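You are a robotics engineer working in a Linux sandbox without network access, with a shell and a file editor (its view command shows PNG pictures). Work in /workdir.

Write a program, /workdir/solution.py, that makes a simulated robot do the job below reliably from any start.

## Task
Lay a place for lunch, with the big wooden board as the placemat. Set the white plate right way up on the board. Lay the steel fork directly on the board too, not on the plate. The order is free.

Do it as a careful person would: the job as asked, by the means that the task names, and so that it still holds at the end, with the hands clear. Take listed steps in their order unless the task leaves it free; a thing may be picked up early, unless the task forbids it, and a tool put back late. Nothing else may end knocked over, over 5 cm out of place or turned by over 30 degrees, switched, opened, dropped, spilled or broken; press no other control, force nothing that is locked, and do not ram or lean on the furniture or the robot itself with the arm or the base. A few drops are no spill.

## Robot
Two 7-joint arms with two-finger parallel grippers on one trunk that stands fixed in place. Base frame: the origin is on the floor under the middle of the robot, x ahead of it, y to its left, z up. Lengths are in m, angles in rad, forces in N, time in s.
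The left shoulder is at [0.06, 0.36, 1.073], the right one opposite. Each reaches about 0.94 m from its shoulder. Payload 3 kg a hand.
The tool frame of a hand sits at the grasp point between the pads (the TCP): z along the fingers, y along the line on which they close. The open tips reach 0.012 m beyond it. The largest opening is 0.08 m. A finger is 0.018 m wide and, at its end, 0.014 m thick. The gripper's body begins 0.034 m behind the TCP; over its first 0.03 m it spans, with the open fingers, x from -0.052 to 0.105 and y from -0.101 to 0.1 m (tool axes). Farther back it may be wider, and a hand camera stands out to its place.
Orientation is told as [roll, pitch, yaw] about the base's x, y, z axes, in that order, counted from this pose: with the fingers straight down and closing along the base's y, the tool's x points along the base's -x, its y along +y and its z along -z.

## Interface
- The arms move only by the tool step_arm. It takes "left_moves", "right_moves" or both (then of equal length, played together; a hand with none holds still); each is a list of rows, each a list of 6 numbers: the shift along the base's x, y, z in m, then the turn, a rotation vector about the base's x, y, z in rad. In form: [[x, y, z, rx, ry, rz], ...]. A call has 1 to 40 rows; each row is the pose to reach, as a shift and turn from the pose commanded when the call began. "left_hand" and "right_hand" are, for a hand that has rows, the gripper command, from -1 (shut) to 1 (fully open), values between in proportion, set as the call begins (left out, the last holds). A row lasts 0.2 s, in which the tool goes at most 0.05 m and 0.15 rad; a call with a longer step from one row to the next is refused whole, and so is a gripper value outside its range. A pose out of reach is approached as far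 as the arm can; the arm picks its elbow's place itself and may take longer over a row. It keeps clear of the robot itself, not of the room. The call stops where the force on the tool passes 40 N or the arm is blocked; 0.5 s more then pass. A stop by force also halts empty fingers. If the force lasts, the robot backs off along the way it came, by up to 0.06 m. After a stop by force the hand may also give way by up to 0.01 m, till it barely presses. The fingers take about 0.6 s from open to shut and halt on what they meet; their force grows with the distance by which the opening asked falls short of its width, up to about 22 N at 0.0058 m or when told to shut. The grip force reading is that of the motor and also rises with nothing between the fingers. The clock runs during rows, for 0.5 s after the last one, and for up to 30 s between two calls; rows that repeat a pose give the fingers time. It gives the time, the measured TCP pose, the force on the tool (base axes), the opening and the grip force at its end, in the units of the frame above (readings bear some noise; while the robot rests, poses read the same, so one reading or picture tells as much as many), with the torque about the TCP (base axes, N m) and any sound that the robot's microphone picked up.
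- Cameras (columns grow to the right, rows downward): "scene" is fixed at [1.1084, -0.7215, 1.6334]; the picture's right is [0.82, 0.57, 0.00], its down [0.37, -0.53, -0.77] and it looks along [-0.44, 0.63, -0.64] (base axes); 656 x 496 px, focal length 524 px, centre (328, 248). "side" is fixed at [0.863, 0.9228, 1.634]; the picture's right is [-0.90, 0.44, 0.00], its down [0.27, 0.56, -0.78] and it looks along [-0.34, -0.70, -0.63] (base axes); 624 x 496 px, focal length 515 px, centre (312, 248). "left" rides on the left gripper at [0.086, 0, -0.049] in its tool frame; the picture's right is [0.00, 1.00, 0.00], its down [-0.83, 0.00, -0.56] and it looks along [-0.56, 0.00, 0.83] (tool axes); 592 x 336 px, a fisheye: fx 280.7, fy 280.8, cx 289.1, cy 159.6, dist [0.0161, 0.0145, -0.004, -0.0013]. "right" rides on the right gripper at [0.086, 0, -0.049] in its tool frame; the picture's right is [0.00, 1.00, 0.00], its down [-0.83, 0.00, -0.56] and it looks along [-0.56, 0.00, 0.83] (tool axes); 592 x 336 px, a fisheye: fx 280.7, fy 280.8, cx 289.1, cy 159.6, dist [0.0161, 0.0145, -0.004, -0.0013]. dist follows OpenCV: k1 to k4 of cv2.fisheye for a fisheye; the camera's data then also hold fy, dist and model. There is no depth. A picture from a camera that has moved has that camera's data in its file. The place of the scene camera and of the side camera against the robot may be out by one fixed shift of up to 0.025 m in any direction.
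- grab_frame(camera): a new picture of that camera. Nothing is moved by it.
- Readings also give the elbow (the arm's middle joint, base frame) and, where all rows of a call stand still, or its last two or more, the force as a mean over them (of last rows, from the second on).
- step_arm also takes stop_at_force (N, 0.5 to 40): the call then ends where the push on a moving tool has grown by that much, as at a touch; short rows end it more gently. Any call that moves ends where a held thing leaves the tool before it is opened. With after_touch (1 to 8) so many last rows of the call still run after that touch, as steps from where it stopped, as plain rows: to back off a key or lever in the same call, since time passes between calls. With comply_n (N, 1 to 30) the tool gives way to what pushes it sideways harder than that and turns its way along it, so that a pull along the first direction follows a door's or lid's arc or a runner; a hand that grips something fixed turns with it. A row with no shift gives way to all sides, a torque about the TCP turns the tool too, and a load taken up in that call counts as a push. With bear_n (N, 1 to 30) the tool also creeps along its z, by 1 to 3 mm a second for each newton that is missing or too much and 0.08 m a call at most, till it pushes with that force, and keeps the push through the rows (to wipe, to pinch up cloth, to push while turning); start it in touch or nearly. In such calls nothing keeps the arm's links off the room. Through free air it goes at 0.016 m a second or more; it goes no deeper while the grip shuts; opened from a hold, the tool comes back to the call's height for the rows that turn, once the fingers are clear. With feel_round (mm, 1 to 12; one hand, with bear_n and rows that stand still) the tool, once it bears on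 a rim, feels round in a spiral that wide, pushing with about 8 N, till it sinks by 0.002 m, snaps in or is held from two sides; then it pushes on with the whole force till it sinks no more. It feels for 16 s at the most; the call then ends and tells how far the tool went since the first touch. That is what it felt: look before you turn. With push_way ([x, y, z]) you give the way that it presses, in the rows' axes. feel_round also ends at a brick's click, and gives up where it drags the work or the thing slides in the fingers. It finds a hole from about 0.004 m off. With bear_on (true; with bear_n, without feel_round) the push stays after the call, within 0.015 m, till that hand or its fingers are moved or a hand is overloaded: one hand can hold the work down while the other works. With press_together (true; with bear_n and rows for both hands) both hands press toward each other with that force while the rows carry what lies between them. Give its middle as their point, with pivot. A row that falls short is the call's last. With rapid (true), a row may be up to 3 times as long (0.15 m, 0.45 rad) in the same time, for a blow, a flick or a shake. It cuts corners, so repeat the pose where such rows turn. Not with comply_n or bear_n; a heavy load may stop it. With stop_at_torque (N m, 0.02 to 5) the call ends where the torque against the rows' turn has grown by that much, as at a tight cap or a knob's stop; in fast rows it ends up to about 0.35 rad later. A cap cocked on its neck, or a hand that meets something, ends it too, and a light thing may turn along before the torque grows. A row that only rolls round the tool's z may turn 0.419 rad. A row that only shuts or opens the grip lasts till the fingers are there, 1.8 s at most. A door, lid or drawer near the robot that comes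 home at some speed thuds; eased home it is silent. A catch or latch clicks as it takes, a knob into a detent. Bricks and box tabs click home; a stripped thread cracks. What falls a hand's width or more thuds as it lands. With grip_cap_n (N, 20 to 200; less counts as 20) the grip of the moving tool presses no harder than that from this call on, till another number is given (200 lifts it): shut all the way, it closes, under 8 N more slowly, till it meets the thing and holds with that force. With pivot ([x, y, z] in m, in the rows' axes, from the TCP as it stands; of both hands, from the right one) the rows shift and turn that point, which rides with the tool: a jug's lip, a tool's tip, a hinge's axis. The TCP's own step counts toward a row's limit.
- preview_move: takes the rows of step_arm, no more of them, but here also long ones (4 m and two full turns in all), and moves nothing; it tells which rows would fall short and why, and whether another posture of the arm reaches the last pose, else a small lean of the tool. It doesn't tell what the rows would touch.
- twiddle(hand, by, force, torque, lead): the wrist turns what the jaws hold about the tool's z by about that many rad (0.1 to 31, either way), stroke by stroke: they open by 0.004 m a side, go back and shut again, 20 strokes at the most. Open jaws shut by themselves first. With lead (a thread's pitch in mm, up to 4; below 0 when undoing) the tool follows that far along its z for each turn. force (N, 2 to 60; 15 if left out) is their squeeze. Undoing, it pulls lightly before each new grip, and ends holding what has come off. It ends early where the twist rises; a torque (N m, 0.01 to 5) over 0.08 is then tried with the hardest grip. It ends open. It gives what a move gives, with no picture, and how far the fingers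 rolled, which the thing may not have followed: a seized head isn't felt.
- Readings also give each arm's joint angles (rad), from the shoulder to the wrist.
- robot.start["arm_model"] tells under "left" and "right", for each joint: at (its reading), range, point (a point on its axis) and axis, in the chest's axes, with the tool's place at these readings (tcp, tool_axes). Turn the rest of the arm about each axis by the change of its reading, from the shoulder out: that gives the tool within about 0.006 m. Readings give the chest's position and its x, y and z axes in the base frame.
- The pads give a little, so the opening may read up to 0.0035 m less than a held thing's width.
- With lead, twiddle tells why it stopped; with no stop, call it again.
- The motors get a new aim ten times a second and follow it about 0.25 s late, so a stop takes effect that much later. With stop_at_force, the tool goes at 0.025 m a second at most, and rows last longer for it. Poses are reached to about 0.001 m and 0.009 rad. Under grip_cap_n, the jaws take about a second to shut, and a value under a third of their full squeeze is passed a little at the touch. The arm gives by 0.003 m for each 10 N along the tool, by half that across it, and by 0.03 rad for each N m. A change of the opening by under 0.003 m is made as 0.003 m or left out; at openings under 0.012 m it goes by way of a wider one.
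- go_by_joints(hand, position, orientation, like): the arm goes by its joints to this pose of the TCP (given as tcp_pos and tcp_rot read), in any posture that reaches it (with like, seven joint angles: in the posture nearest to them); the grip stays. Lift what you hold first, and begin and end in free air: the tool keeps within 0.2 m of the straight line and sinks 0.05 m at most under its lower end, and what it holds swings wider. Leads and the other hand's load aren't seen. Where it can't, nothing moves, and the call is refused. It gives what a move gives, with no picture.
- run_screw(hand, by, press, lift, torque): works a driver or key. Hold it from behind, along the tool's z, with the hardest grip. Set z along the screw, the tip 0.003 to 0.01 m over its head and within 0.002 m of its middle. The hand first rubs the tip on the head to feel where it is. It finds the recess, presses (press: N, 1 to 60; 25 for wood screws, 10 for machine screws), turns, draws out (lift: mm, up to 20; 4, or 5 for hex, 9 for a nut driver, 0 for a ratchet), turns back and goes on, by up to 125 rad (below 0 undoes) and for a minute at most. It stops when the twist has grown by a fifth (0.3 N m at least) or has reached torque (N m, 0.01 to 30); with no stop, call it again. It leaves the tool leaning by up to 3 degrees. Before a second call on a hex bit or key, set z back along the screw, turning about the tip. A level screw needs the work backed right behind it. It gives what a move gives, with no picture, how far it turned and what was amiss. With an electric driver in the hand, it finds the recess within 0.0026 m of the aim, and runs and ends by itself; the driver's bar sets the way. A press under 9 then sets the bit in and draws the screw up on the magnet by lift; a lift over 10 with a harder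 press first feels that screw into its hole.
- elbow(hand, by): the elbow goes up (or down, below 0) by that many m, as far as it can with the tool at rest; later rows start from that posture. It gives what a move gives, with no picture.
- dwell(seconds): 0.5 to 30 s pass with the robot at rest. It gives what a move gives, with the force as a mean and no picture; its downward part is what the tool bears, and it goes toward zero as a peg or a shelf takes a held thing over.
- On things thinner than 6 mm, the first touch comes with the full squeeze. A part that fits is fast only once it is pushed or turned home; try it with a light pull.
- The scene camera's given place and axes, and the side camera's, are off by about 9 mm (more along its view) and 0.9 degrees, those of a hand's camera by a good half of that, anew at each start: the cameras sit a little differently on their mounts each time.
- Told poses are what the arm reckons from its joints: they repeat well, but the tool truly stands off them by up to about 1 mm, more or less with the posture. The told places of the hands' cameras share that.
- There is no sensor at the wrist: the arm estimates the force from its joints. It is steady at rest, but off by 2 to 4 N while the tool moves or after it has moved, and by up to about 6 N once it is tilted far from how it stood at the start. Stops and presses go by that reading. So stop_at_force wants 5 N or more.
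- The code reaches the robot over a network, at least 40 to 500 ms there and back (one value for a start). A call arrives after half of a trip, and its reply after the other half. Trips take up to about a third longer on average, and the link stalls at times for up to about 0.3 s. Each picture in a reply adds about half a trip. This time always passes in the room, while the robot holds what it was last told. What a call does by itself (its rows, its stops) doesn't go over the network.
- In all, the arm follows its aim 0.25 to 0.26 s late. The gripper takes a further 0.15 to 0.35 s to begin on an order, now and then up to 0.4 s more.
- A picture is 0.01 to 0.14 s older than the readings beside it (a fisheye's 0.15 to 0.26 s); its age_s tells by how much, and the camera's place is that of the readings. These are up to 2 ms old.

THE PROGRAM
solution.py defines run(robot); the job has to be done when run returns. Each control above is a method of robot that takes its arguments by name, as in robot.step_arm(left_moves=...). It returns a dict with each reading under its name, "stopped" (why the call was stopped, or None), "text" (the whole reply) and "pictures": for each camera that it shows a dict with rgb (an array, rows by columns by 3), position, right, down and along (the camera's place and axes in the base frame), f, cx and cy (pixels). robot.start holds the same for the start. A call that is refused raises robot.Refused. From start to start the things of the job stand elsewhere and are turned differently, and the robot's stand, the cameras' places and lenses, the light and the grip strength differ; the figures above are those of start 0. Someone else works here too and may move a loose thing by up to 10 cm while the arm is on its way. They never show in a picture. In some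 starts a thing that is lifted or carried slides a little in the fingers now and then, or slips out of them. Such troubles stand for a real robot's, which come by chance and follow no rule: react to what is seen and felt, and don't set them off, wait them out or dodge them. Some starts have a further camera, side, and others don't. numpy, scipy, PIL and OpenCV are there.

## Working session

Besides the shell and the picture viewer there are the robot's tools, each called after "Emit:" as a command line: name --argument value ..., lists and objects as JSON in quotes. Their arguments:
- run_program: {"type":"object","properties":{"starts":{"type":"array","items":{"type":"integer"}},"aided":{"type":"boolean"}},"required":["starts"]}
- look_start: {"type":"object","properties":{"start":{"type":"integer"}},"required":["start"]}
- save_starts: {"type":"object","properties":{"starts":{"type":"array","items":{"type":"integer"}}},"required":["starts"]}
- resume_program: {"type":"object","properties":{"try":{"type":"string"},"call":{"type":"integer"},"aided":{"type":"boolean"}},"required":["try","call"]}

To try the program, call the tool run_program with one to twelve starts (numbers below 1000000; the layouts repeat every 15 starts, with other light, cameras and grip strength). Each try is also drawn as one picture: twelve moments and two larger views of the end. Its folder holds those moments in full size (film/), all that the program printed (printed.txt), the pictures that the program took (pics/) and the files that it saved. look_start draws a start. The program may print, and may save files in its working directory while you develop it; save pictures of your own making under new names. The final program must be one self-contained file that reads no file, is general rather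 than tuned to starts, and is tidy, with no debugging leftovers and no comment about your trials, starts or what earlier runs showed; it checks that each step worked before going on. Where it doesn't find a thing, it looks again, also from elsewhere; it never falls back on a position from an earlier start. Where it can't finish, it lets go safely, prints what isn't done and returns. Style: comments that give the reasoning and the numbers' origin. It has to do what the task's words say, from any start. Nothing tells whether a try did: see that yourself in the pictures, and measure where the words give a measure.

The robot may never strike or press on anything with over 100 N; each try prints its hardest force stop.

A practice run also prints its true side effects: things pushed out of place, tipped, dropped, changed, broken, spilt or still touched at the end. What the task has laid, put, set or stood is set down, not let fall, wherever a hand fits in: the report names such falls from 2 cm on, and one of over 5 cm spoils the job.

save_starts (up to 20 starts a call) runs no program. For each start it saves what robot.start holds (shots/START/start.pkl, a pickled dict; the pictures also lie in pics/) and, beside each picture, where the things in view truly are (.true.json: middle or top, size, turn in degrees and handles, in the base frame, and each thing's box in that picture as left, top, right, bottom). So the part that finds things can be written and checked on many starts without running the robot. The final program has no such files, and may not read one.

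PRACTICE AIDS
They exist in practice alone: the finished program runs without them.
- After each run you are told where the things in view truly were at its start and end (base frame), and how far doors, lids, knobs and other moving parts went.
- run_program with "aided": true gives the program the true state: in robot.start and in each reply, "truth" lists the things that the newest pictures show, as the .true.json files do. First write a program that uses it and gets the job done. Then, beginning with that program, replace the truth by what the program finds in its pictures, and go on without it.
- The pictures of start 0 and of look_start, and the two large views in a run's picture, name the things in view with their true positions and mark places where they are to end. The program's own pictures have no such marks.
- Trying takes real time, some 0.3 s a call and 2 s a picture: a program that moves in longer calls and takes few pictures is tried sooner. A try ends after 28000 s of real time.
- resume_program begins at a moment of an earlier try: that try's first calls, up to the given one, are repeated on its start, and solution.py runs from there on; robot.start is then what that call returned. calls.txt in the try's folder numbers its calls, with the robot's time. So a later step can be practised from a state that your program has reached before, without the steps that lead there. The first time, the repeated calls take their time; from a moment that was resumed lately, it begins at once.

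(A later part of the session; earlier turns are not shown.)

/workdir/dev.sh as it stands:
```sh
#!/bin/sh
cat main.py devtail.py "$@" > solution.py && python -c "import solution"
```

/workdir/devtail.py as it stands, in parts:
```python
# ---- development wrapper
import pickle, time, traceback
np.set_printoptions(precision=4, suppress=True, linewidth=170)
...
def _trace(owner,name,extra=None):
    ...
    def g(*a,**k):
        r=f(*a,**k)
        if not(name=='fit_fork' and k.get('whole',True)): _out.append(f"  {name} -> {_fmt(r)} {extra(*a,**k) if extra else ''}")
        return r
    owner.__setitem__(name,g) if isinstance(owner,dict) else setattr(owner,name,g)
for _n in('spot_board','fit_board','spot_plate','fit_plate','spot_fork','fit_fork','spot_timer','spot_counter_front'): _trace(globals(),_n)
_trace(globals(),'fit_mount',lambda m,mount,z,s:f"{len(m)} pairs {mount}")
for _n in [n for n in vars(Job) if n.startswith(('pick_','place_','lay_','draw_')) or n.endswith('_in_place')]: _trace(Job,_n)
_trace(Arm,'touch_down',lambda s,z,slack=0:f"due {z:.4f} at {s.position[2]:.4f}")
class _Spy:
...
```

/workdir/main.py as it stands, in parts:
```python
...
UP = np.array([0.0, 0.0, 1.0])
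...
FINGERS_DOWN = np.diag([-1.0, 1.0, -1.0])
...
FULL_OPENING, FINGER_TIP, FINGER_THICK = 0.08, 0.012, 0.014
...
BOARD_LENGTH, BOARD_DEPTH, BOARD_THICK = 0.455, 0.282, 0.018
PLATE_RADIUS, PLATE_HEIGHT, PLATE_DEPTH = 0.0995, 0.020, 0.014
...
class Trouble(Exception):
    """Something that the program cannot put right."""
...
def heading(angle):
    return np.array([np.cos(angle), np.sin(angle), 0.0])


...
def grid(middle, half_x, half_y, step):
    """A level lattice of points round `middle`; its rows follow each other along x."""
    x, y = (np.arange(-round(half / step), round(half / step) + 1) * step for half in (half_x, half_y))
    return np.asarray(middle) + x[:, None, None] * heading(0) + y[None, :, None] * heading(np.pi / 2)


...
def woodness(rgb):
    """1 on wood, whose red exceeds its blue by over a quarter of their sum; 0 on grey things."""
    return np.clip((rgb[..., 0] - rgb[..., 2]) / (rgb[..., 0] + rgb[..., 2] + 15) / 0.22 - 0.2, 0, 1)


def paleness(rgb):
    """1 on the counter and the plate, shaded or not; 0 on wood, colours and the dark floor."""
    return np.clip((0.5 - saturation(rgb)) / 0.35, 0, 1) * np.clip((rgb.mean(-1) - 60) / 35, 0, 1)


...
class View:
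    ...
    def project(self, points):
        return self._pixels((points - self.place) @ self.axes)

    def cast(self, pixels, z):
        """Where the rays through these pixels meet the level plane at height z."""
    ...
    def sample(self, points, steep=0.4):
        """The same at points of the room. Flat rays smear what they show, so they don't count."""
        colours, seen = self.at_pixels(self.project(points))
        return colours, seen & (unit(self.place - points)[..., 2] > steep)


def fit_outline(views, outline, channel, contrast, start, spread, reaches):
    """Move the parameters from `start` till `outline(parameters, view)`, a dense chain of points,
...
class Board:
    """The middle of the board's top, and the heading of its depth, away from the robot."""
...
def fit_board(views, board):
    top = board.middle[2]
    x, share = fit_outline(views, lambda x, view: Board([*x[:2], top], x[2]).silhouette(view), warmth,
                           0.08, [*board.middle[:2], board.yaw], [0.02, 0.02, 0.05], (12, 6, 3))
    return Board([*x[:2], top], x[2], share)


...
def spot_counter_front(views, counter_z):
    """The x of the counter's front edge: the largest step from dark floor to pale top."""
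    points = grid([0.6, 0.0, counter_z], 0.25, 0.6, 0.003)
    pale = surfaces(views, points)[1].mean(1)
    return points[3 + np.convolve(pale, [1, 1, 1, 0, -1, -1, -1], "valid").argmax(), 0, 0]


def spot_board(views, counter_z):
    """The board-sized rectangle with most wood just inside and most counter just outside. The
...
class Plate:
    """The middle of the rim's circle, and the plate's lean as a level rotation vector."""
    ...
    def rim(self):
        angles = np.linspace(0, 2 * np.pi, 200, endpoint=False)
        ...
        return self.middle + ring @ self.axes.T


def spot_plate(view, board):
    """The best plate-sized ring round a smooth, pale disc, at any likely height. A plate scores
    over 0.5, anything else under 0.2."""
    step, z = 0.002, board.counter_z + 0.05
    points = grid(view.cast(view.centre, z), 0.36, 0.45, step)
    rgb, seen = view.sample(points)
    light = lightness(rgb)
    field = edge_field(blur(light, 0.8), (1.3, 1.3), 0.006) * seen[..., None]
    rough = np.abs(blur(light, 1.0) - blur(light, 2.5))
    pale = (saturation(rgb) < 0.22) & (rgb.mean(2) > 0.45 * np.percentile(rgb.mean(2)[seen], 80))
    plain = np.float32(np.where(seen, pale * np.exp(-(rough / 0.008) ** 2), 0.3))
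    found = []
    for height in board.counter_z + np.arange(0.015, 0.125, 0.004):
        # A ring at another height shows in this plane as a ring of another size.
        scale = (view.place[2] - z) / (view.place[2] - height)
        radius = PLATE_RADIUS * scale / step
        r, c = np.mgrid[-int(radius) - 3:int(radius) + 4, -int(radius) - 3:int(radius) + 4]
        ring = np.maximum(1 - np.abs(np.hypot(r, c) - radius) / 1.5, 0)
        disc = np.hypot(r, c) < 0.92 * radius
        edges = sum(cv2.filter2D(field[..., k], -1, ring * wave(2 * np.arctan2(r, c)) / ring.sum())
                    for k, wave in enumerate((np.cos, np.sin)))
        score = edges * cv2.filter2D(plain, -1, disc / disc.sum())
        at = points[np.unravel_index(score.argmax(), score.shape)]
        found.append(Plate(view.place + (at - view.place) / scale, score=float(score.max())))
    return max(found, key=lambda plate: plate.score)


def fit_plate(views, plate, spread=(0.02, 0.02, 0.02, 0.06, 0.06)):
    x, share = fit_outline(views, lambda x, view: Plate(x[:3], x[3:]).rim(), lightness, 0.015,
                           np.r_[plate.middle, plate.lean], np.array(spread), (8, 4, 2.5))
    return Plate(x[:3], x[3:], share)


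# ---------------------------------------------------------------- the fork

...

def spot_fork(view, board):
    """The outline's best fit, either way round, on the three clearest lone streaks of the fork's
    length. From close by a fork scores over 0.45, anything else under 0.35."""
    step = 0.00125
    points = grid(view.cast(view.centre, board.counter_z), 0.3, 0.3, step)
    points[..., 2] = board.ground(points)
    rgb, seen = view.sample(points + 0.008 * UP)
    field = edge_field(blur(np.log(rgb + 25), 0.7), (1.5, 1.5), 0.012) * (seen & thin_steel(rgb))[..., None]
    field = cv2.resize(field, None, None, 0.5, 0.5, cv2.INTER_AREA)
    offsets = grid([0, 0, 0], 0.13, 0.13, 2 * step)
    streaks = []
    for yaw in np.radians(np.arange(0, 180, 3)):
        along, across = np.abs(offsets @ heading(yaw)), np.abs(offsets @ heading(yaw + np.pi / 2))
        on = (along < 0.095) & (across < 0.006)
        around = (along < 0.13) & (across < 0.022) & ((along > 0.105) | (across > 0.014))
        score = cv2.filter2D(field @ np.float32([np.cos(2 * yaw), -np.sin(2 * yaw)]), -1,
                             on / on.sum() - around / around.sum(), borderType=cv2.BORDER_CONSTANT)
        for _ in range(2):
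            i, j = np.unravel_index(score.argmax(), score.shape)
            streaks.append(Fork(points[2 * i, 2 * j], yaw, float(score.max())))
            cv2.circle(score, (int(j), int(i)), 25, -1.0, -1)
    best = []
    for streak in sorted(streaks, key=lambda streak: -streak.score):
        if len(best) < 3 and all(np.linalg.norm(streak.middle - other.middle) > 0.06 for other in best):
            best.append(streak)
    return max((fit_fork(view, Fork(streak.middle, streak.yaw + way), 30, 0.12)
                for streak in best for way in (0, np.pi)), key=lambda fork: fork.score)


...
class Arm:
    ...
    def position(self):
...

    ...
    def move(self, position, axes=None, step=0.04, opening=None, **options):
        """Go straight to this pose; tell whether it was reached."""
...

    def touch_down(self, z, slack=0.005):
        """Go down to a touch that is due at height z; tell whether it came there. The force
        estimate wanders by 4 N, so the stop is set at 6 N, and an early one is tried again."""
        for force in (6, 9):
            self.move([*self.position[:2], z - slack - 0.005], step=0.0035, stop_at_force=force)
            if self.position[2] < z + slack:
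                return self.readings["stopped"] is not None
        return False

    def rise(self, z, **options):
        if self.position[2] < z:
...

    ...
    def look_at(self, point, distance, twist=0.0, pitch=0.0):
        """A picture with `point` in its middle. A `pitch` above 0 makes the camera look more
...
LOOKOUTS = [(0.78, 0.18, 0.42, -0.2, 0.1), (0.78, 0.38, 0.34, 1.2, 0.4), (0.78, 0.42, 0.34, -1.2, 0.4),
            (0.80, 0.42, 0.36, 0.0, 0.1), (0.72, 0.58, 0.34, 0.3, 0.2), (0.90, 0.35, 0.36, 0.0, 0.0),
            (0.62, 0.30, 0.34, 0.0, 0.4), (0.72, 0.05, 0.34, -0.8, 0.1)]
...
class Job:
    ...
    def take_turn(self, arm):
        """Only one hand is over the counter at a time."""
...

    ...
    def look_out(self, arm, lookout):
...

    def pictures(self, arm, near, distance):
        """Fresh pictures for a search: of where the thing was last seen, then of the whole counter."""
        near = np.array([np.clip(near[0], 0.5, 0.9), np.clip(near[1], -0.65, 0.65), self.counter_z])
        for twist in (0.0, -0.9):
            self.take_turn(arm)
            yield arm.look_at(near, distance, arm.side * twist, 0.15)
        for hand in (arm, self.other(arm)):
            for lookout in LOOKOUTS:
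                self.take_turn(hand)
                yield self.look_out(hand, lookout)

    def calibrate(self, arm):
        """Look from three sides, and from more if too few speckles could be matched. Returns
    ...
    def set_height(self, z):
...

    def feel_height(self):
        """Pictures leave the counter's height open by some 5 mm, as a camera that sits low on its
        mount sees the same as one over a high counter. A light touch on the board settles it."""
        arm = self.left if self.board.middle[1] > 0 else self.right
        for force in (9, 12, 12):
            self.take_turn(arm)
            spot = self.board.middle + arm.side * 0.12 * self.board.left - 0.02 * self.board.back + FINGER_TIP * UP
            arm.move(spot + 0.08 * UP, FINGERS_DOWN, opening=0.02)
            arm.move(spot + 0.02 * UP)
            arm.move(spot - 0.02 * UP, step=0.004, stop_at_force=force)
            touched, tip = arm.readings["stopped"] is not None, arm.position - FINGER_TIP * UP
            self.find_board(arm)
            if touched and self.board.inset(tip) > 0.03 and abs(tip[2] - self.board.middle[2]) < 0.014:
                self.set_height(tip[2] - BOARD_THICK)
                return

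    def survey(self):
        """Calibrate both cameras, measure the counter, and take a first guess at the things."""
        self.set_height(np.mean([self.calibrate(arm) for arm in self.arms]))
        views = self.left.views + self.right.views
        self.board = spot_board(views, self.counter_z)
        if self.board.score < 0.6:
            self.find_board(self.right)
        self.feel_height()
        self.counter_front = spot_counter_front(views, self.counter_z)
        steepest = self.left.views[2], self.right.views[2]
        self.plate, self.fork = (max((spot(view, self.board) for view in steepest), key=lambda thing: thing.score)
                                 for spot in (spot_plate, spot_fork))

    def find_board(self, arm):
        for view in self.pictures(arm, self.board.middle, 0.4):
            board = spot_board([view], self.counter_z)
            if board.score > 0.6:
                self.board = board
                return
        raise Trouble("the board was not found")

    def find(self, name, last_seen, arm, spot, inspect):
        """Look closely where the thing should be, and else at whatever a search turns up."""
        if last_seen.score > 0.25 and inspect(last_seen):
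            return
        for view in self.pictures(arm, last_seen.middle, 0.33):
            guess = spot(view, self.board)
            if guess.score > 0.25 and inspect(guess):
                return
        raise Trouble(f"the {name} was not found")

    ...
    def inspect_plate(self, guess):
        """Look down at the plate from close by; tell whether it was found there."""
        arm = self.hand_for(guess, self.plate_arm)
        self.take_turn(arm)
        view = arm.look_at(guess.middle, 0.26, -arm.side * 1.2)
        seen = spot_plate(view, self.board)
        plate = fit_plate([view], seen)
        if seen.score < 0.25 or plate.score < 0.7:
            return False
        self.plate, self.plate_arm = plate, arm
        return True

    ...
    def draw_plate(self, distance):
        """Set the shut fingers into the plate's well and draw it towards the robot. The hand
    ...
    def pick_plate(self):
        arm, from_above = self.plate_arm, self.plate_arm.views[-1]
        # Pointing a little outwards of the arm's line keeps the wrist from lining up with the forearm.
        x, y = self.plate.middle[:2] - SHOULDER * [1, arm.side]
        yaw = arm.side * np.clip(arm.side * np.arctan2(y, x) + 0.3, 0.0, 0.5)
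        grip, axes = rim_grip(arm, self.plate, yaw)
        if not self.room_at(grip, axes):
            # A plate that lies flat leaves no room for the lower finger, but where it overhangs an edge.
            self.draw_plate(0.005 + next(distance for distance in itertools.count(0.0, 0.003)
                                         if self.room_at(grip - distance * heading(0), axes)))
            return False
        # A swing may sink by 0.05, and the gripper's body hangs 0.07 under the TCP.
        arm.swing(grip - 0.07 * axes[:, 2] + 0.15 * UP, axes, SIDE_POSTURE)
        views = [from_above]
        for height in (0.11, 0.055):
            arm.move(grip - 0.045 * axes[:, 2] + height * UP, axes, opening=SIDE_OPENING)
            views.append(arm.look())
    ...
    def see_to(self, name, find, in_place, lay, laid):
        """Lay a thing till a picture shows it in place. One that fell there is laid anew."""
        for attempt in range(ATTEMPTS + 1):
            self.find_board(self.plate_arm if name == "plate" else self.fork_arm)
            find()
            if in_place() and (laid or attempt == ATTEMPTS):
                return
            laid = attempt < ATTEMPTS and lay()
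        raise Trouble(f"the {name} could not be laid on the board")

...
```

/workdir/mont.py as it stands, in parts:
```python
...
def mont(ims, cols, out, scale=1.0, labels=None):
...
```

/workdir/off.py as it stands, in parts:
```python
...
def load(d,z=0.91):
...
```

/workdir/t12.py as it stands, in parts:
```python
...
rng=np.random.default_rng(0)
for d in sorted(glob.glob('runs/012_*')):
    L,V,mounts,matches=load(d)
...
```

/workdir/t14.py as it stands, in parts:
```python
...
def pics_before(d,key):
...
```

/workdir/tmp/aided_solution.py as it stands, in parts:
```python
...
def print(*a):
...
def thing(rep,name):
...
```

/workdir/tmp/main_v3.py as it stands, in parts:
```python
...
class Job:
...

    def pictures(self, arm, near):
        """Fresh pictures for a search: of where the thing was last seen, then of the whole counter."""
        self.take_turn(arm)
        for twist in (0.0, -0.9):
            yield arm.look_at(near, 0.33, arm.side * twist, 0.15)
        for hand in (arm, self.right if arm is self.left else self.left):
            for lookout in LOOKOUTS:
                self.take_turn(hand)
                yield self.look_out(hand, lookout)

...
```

View /workdir/tmp/m.png

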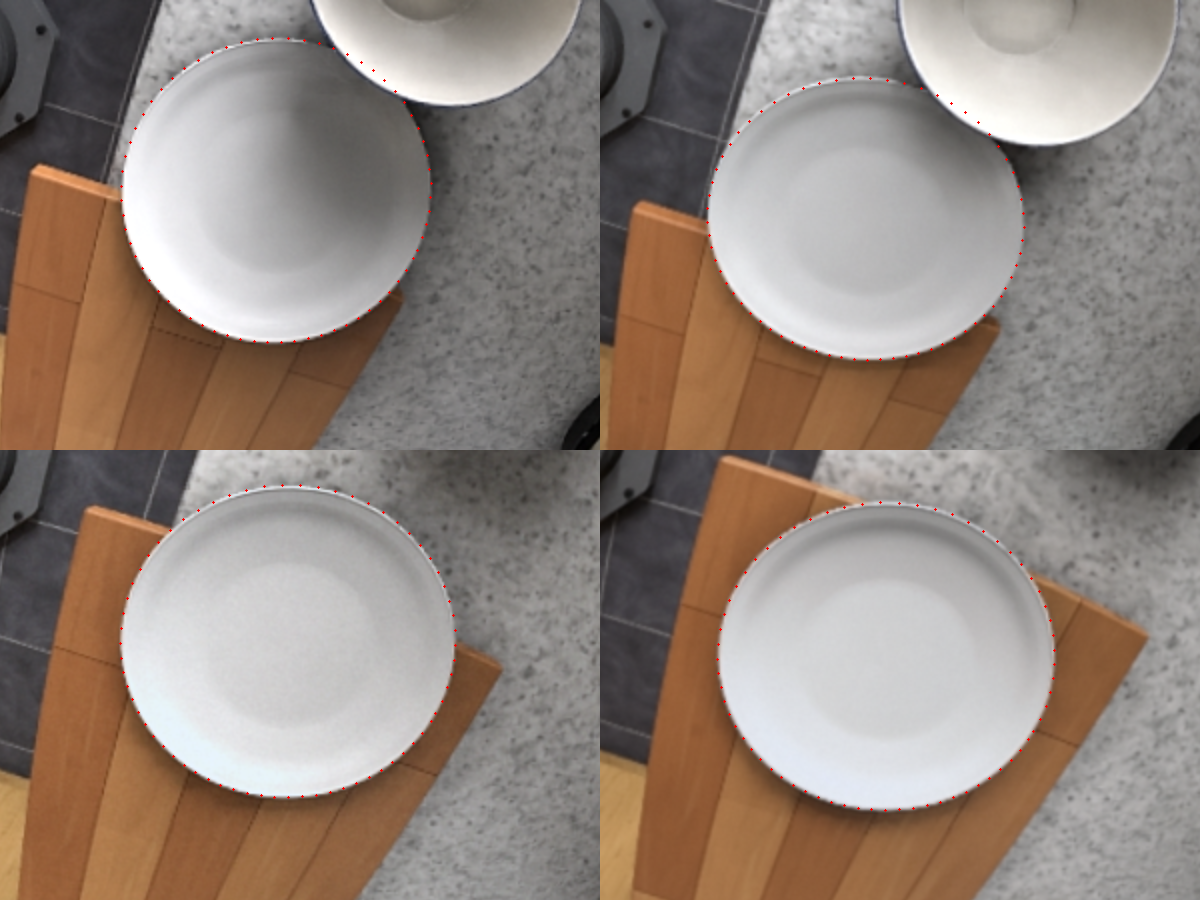

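```bash
cd /workdir && python - <<'E'
s=open('main.py').read()
def rep(a,b):
    global s
    assert s.count(a)==1,(s.count(a),a)
    s=s.replace(a,b)
def between(a,b,new):
    global s
    i=s.index(a); j=s.index(b,i)
    s=s[:i]+new+s[j:]
between('def fit_plate(','# ---------------------------------------------------------------- the fork','''def fit_plate(views, plate):
    x, share = fit_outline(views, lambda x, view: Plate(x[:3], x[3:]).rim(), lightness, 0.015,
                           np.r_[plate.middle, plate.lean], [0.02, 0.02, 0.02, 0.15, 0.15], (10, 6, 4, 2.5))
    return Plate(x[:3], x[3:], share)


def measure_plate(view, ring):
    """The ring that was spotted may run partly along the lip's inner edge, above all if the plate
    leans. So the fit also starts from six rings that look larger by a twentieth."""
    nearer = ring.middle + 0.05 * (view.place - ring.middle)
    starts = [ring] + [Plate(nearer + 0.012 * heading(k * np.pi / 3)) for k in range(6)]
    return max((fit_plate([view], start) for start in starts), key=lambda plate: plate.score)


''')
rep('''        plate = fit_plate([view], seen)
        if seen.score < 0.25 or plate.score < 0.7:''','''        plate = measure_plate(view, seen)
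        if seen.score < 0.25 or plate.score < 0.75:''')
rep('''    return Board([*x[:2], top], x[2], share)
''','''    return Board([*x[:2], top], x[2], board.score if share > 0.55 else 0.0)
''')
between('    def feel_height(self):','    def find(self, name','''    def feel_height(self):
        """Pictures leave the counter's height open by some 5 mm, as a camera that sits low on its
        mount sees the same as one over a high counter. A light touch on the board settles it."""
        arm = self.left if self.board.middle[1] > 0 else self.right
        spot = self.board.middle + arm.side * 0.12 * self.board.left - 0.02 * self.board.back + FINGER_TIP * UP
        self.take_turn(arm)
        arm.move(spot + 0.08 * UP, FINGERS_DOWN, opening=0.02)
        arm.move(spot + 0.025 * UP)
        if arm.touch_down(spot[2], 0.014, (9, 12)):
            self.set_height(arm.position[2] - FINGER_TIP - BOARD_THICK)
        arm.rise(self.counter_z + 0.13)

    def survey(self):
        """Calibrate both cameras, measure counter and board, and take a first guess at the things."""
        self.set_height(np.mean([self.calibrate(arm) for arm in self.arms]))
        views = self.find_board(self.left.views + self.right.views)
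        self.feel_height()
        self.find_board(views)
        self.counter_front = spot_counter_front(views, self.counter_z)
        steepest = self.left.views[2], self.right.views[2]
        self.plate, self.fork = (max((spot(view, self.board) for view in steepest), key=lambda thing: thing.score)
                                 for spot in (spot_plate, spot_fork))

    def find_board(self, views):
        """Measure the board in these pictures and as many new ones as it takes; return them all."""
        for lookout in LOOKOUTS:
            # It takes pictures from several sides to tell the board from the cupboards under it.
            if len(views) >= 6:
                board = spot_board(views, self.counter_z)
                if board.score > 1.0:
                    self.board = board
                    return views
            for arm in self.arms:
                self.take_turn(arm)
                views = views + [self.look_out(arm, lookout)]
        raise Trouble("the board was not found")

    def board_moved(self, view):
        """Whether 40 square cm or more, three times the fork's size, show wood beside the board's
        place or bare counter within it. Near the edges, the board's sides make that uncertain."""
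        step = 0.005
        points = grid(self.board.middle, 0.25, 0.35, step)
        rgb, seen = view.sample(points)
        inset = self.board.inset(points)
        on_the_way = view.cast(view.project(points), self.plate.middle[2])
        seen &= np.linalg.norm(on_the_way - self.plate.middle, axis=-1) > PLATE_RADIUS + 0.015
        seen &= (np.abs(inset) > 0.02) & (inset > -0.08) & (points[..., 0] > self.counter_front + 0.02)
        return (seen & (np.where(inset > 0, paleness(rgb), woodness(rgb)) > 0.7)).sum() * step ** 2 > 0.004

''')
rep('''    def touch_down(self, z, slack=0.005):
        """Go down to a touch that is due at height z; tell whether it came there. The force
        estimate wanders by 4 N, so the stop is set at 6 N, and an early one is tried again."""
        for force in (6, 9):''','''    def touch_down(self, z, slack=0.005, forces=(6, 9)):
        """Go down to a touch that is due at height z; tell whether it came there. The force
        estimate wanders by 4 N, so the stop is set at 6 N, and an early one is tried again."""
        for force in forces:''')
rep('''z - slack - 0.005], step''','''z - max(slack, 0.01)], step''')
rep('''        if last_seen.score > 0.25 and inspect(last_seen):
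            return
        for view in self.pictures(arm, last_seen.middle, 0.33):''','''        if last_seen.score > 0.25 and inspect(last_seen):
            return
        for view in self.pictures(arm, last_seen.middle):''')
rep('''    def pictures(self, arm, near, distance):''','''    def pictures(self, arm, near):''')
rep('''arm.look_at(near, distance, arm.side * twist, 0.15)''','''arm.look_at(near, 0.33, arm.side * twist, 0.15)''')
rep('''            self.find_board(self.plate_arm if name == "plate" else self.fork_arm)
            find()
''','''            find()
            if self.board_moved((self.plate_arm if name == "plate" else self.fork_arm).views[-1]):
                self.find_board([])
                find()
''')
rep("self.draw_plate(0.005 + next(","self.draw_plate(0.01 + next(")
open('main.py','w').write(s)
t=open('devtail.py').read()
t=t.replace("lambda s,z,slack=0:f","lambda s,z,*a:f").replace("'spot_plate','fit_plate'","'spot_plate','measure_plate','fit_plate'").replace("if not(name=='fit_fork' and k.get('whole',True))","if not(name=='fit_fork' and k.get('whole',True)) and not(name=='fit_plate' and sys._getframe(1).f_code.co_name=='<genexpr>')").replace("import pickle,","import sys, pickle,").replace("n.endswith('_in_place')","n.endswith(('_in_place','_moved'))")
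open('devtail.py','w').write(t)
E
cat > t16.py <<'E'
from t14 import *
import re,inspect,textwrap
src=textwrap.dedent(inspect.getsource(M.Job.board_moved)).replace(' > 0.004',' * 1e4')
ns=dict(vars(M)); exec(src,ns); area=ns['board_moved']
rng=np.random.default_rng(1)
for d in sorted(glob.glob('runs/012_*')):
    L,V,mounts,matches=load(d)
    j=M.Job.__new__(M.Job); j.board=b=M.spot_board(V[:6],0.91); j.counter_front=M.spot_counter_front(V[:6],0.91)
    out=f"{d[-3:]} {b.middle[:2]} {b.score:.2f} front {b.middle[0]-j.counter_front:.3f} |"; neg=''
    kp=pics_before(d,'spot_plate')[2:]; kf=pics_before(d,'spot_fork')[2:]
    for i in sorted(kp+kf):
        if i in kp: j.plate=M.measure_plate(V[i],M.spot_plate(V[i],b))
        j.board=b; out+=f" {area(j,V[i]):.0f}"
        a=[]
        for k in range(4):
            j.board=M.Board(b.middle+0.06*M.heading(k*np.pi/2+rng.uniform(-.5,.5)),0); a.append(area(j,V[i]))
        neg+=f" {min(a):.0f}-{max(a):.0f}"
    print(out,'|',neg)
E
python t16.py
```

```text
215 [ 0.6683 -0.0341] 1.35 front 0.086 | 0 0 37 25 24 |  12-113 86-166 45-64 71-136 95-176
216 [ 0.7187 -0.0836] 1.48 front 0.092 | 0 0 11 16 24 |  18-118 84-161 33-89 109-154 94-176
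217 [ 0.6692 -0.0846] 1.43 front 0.087 | 0 0 16 24 22 |  13-116 84-160 1-45 67-130 80-162
218 [ 0.7192 -0.0339] 1.40 front 0.092 | 0 0 0 0 26 30 |  42-113 12-106 81-155 7-71 105-150 105-168
219 [ 0.7663 -0.0843] 1.38 front 0.091 | 0 0 0 73 17 27 |  30-124 17-132 126-166 26-150 80-131 101-189
220 [ 0.7198 -0.0353] 1.48 front 0.090 | 0 0 0 0 0 6 3 32 31 |  17-99 79-158 57-95 86-158 59-94 124-153 43-134 114-149 95-174
221 [ 0.7184 -0.0359] 1.46 front 0.091 | 0 0 0 24 27 |  15-111 101-171 11-30 89-156 86-168
222 [ 0.7194 -0.0842] 1.55 front 0.092 | 0 0 0 0 0 22 21 |  16-113 82-161 0-2 54-142 0-4 96-143 107-164
223 [ 0.6692 -0.0842] 1.34 front 0.087 | 0 0 0 65 20 |  16-112 82-163 0-1 86-178 98-173
224 [ 0.7672 -0.0845] 1.35 front 0.092 | 0 0 59 9 49 0 44 0 45 27 29 |  13-109 91-174 57-86 70-118 41-78 25-72 40-73 26-89 35-68 108-121 91-175
225 [ 0.765  -0.0339] 1.41 front 0.093 | 0 0 0 0 0 0 0 21 23 |  22-102 76-167 18-43 51-134 0-0 32-132 0-6 85-133 92-166
226 [ 0.6684 -0.1349] 1.36 front 0.089 | 0 0 0 0 36 23 |  13-135 15-120 77-161 0-6 66-178 105-180
```

```bash
cd /workdir && cat > t17.py <<'E'
from t14 import *
ims=[]
for s,n in ((219,3),(223,3),(224,2),(220,7)):
    d=f'runs/012_start{s}'
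    L,V,mounts,matches=load(d); b=M.spot_board(V[:6],0.91)
    kp=pics_before(d,'spot_plate')[2:]; kf=pics_before(d,'spot_fork')[2:]
    i=sorted(kp+kf)[n]; v=V[i]
    points=M.grid(b.middle,0.25,0.35,0.005); rgb,seen=v.sample(points); inset=b.inset(points)
    seen&=(np.abs(inset)>0.02)&(inset>-0.08)&(points[...,0]>b.middle[0]-0.07)
    wrong=seen&(np.where(inset>0,M.paleness(rgb),M.woodness(rgb))>0.7)
    im=np.ascontiguousarray(np.uint8(np.clip(v.rgb,0,255))[...,::-1])
    for q in v.project(points[wrong]): cv2.circle(im,tuple(int(round(x)) for x in q),0,(0,255,0),-1)
    ims.append(im)
mont(ims,2,'tmp/m.png')
E
python t17.py
```

```text
(no output)
```

View /workdir/tmp/m.png

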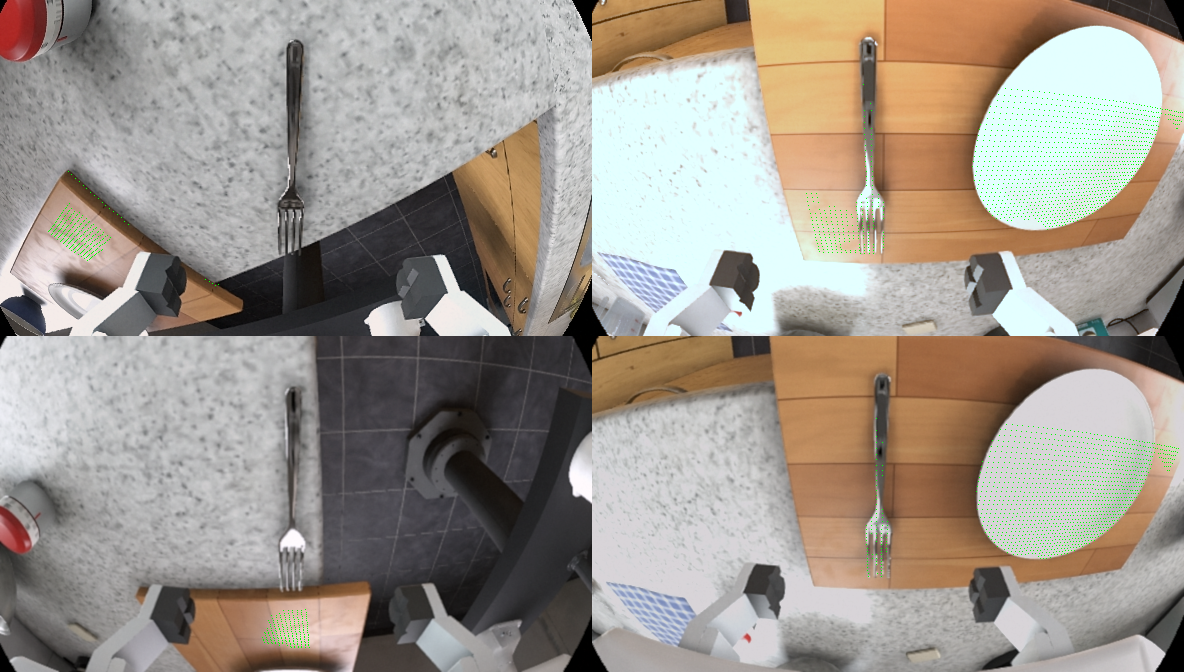

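```bash
cd /workdir && python - <<'E'
s=open('main.py').read()
i=s.index('    def board_moved('); j=s.index('    def find(self, name')
s=s[:i]+'''    def board_moved(self, view):
        """Whether 30 square cm of the counter round the board's place show wood. The first 2 cm
        are left out, as the board's sides hide them."""
        step = 0.005
        points = grid(self.board.middle, 0.25, 0.35, step)
        rgb, seen = view.sample(points)
        around = (np.abs(self.board.inset(points) + 0.05) < 0.03) & (points[..., 0] > self.counter_front + 0.02)
        return (seen & around & (woodness(rgb) > 0.7)).sum() * step ** 2 > 0.003

'''+s[j:]
open('main.py','w').write(s)
E
sed -i "s/ > 0.004'/ > 0.003'/" t16.py; python t16.py
```

```text
215 [ 0.6683 -0.0341] 1.35 front 0.086 | 0 0 5 0 0 |  0-94 0-146 0-41 0-80 0-132
216 [ 0.7187 -0.0836] 1.48 front 0.092 | 0 0 0 0 0 |  0-111 10-158 0-89 0-97 5-158
217 [ 0.6692 -0.0846] 1.43 front 0.087 | 0 0 15 0 0 |  0-111 0-132 0-45 0-81 0-108
218 [ 0.7192 -0.0339] 1.40 front 0.092 | 0 0 0 0 0 0 |  0-113 0-96 0-145 4-71 0-94 0-146
219 [ 0.7663 -0.0843] 1.38 front 0.091 | 0 0 0 6 0 0 |  0-124 0-132 0-166 6-24 0-80 0-174
220 [ 0.7198 -0.0353] 1.48 front 0.090 | 0 0 0 0 0 0 0 0 0 |  0-98 0-158 0-95 0-157 0-94 0-128 6-128 0-93 0-145
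221 [ 0.7184 -0.0359] 1.46 front 0.091 | 0 0 0 0 0 |  0-102 0-135 0-30 0-85 0-146
222 [ 0.7194 -0.0842] 1.55 front 0.092 | 0 0 0 0 0 0 0 |  0-105 0-138 0-0 0-125 0-2 5-79 0-114
223 [ 0.6692 -0.0842] 1.34 front 0.087 | 0 0 0 0 0 |  0-108 0-143 0-1 0-80 0-133
224 [ 0.7672 -0.0845] 1.35 front 0.092 | 0 0 0 0 17 0 17 0 16 0 0 |  0-109 4-174 0-50 0-83 0-78 0-72 0-73 0-89 0-68 0-91 0-156
225 [ 0.765  -0.0339] 1.41 front 0.093 | 0 0 0 0 0 0 0 0 0 |  0-103 0-167 0-43 0-134 0-0 0-132 0-0 0-89 0-154
226 [ 0.6684 -0.1349] 1.36 front 0.089 | 0 0 0 0 0 0 |  0-110 0-99 0-116 0-0 0-82 0-101
```

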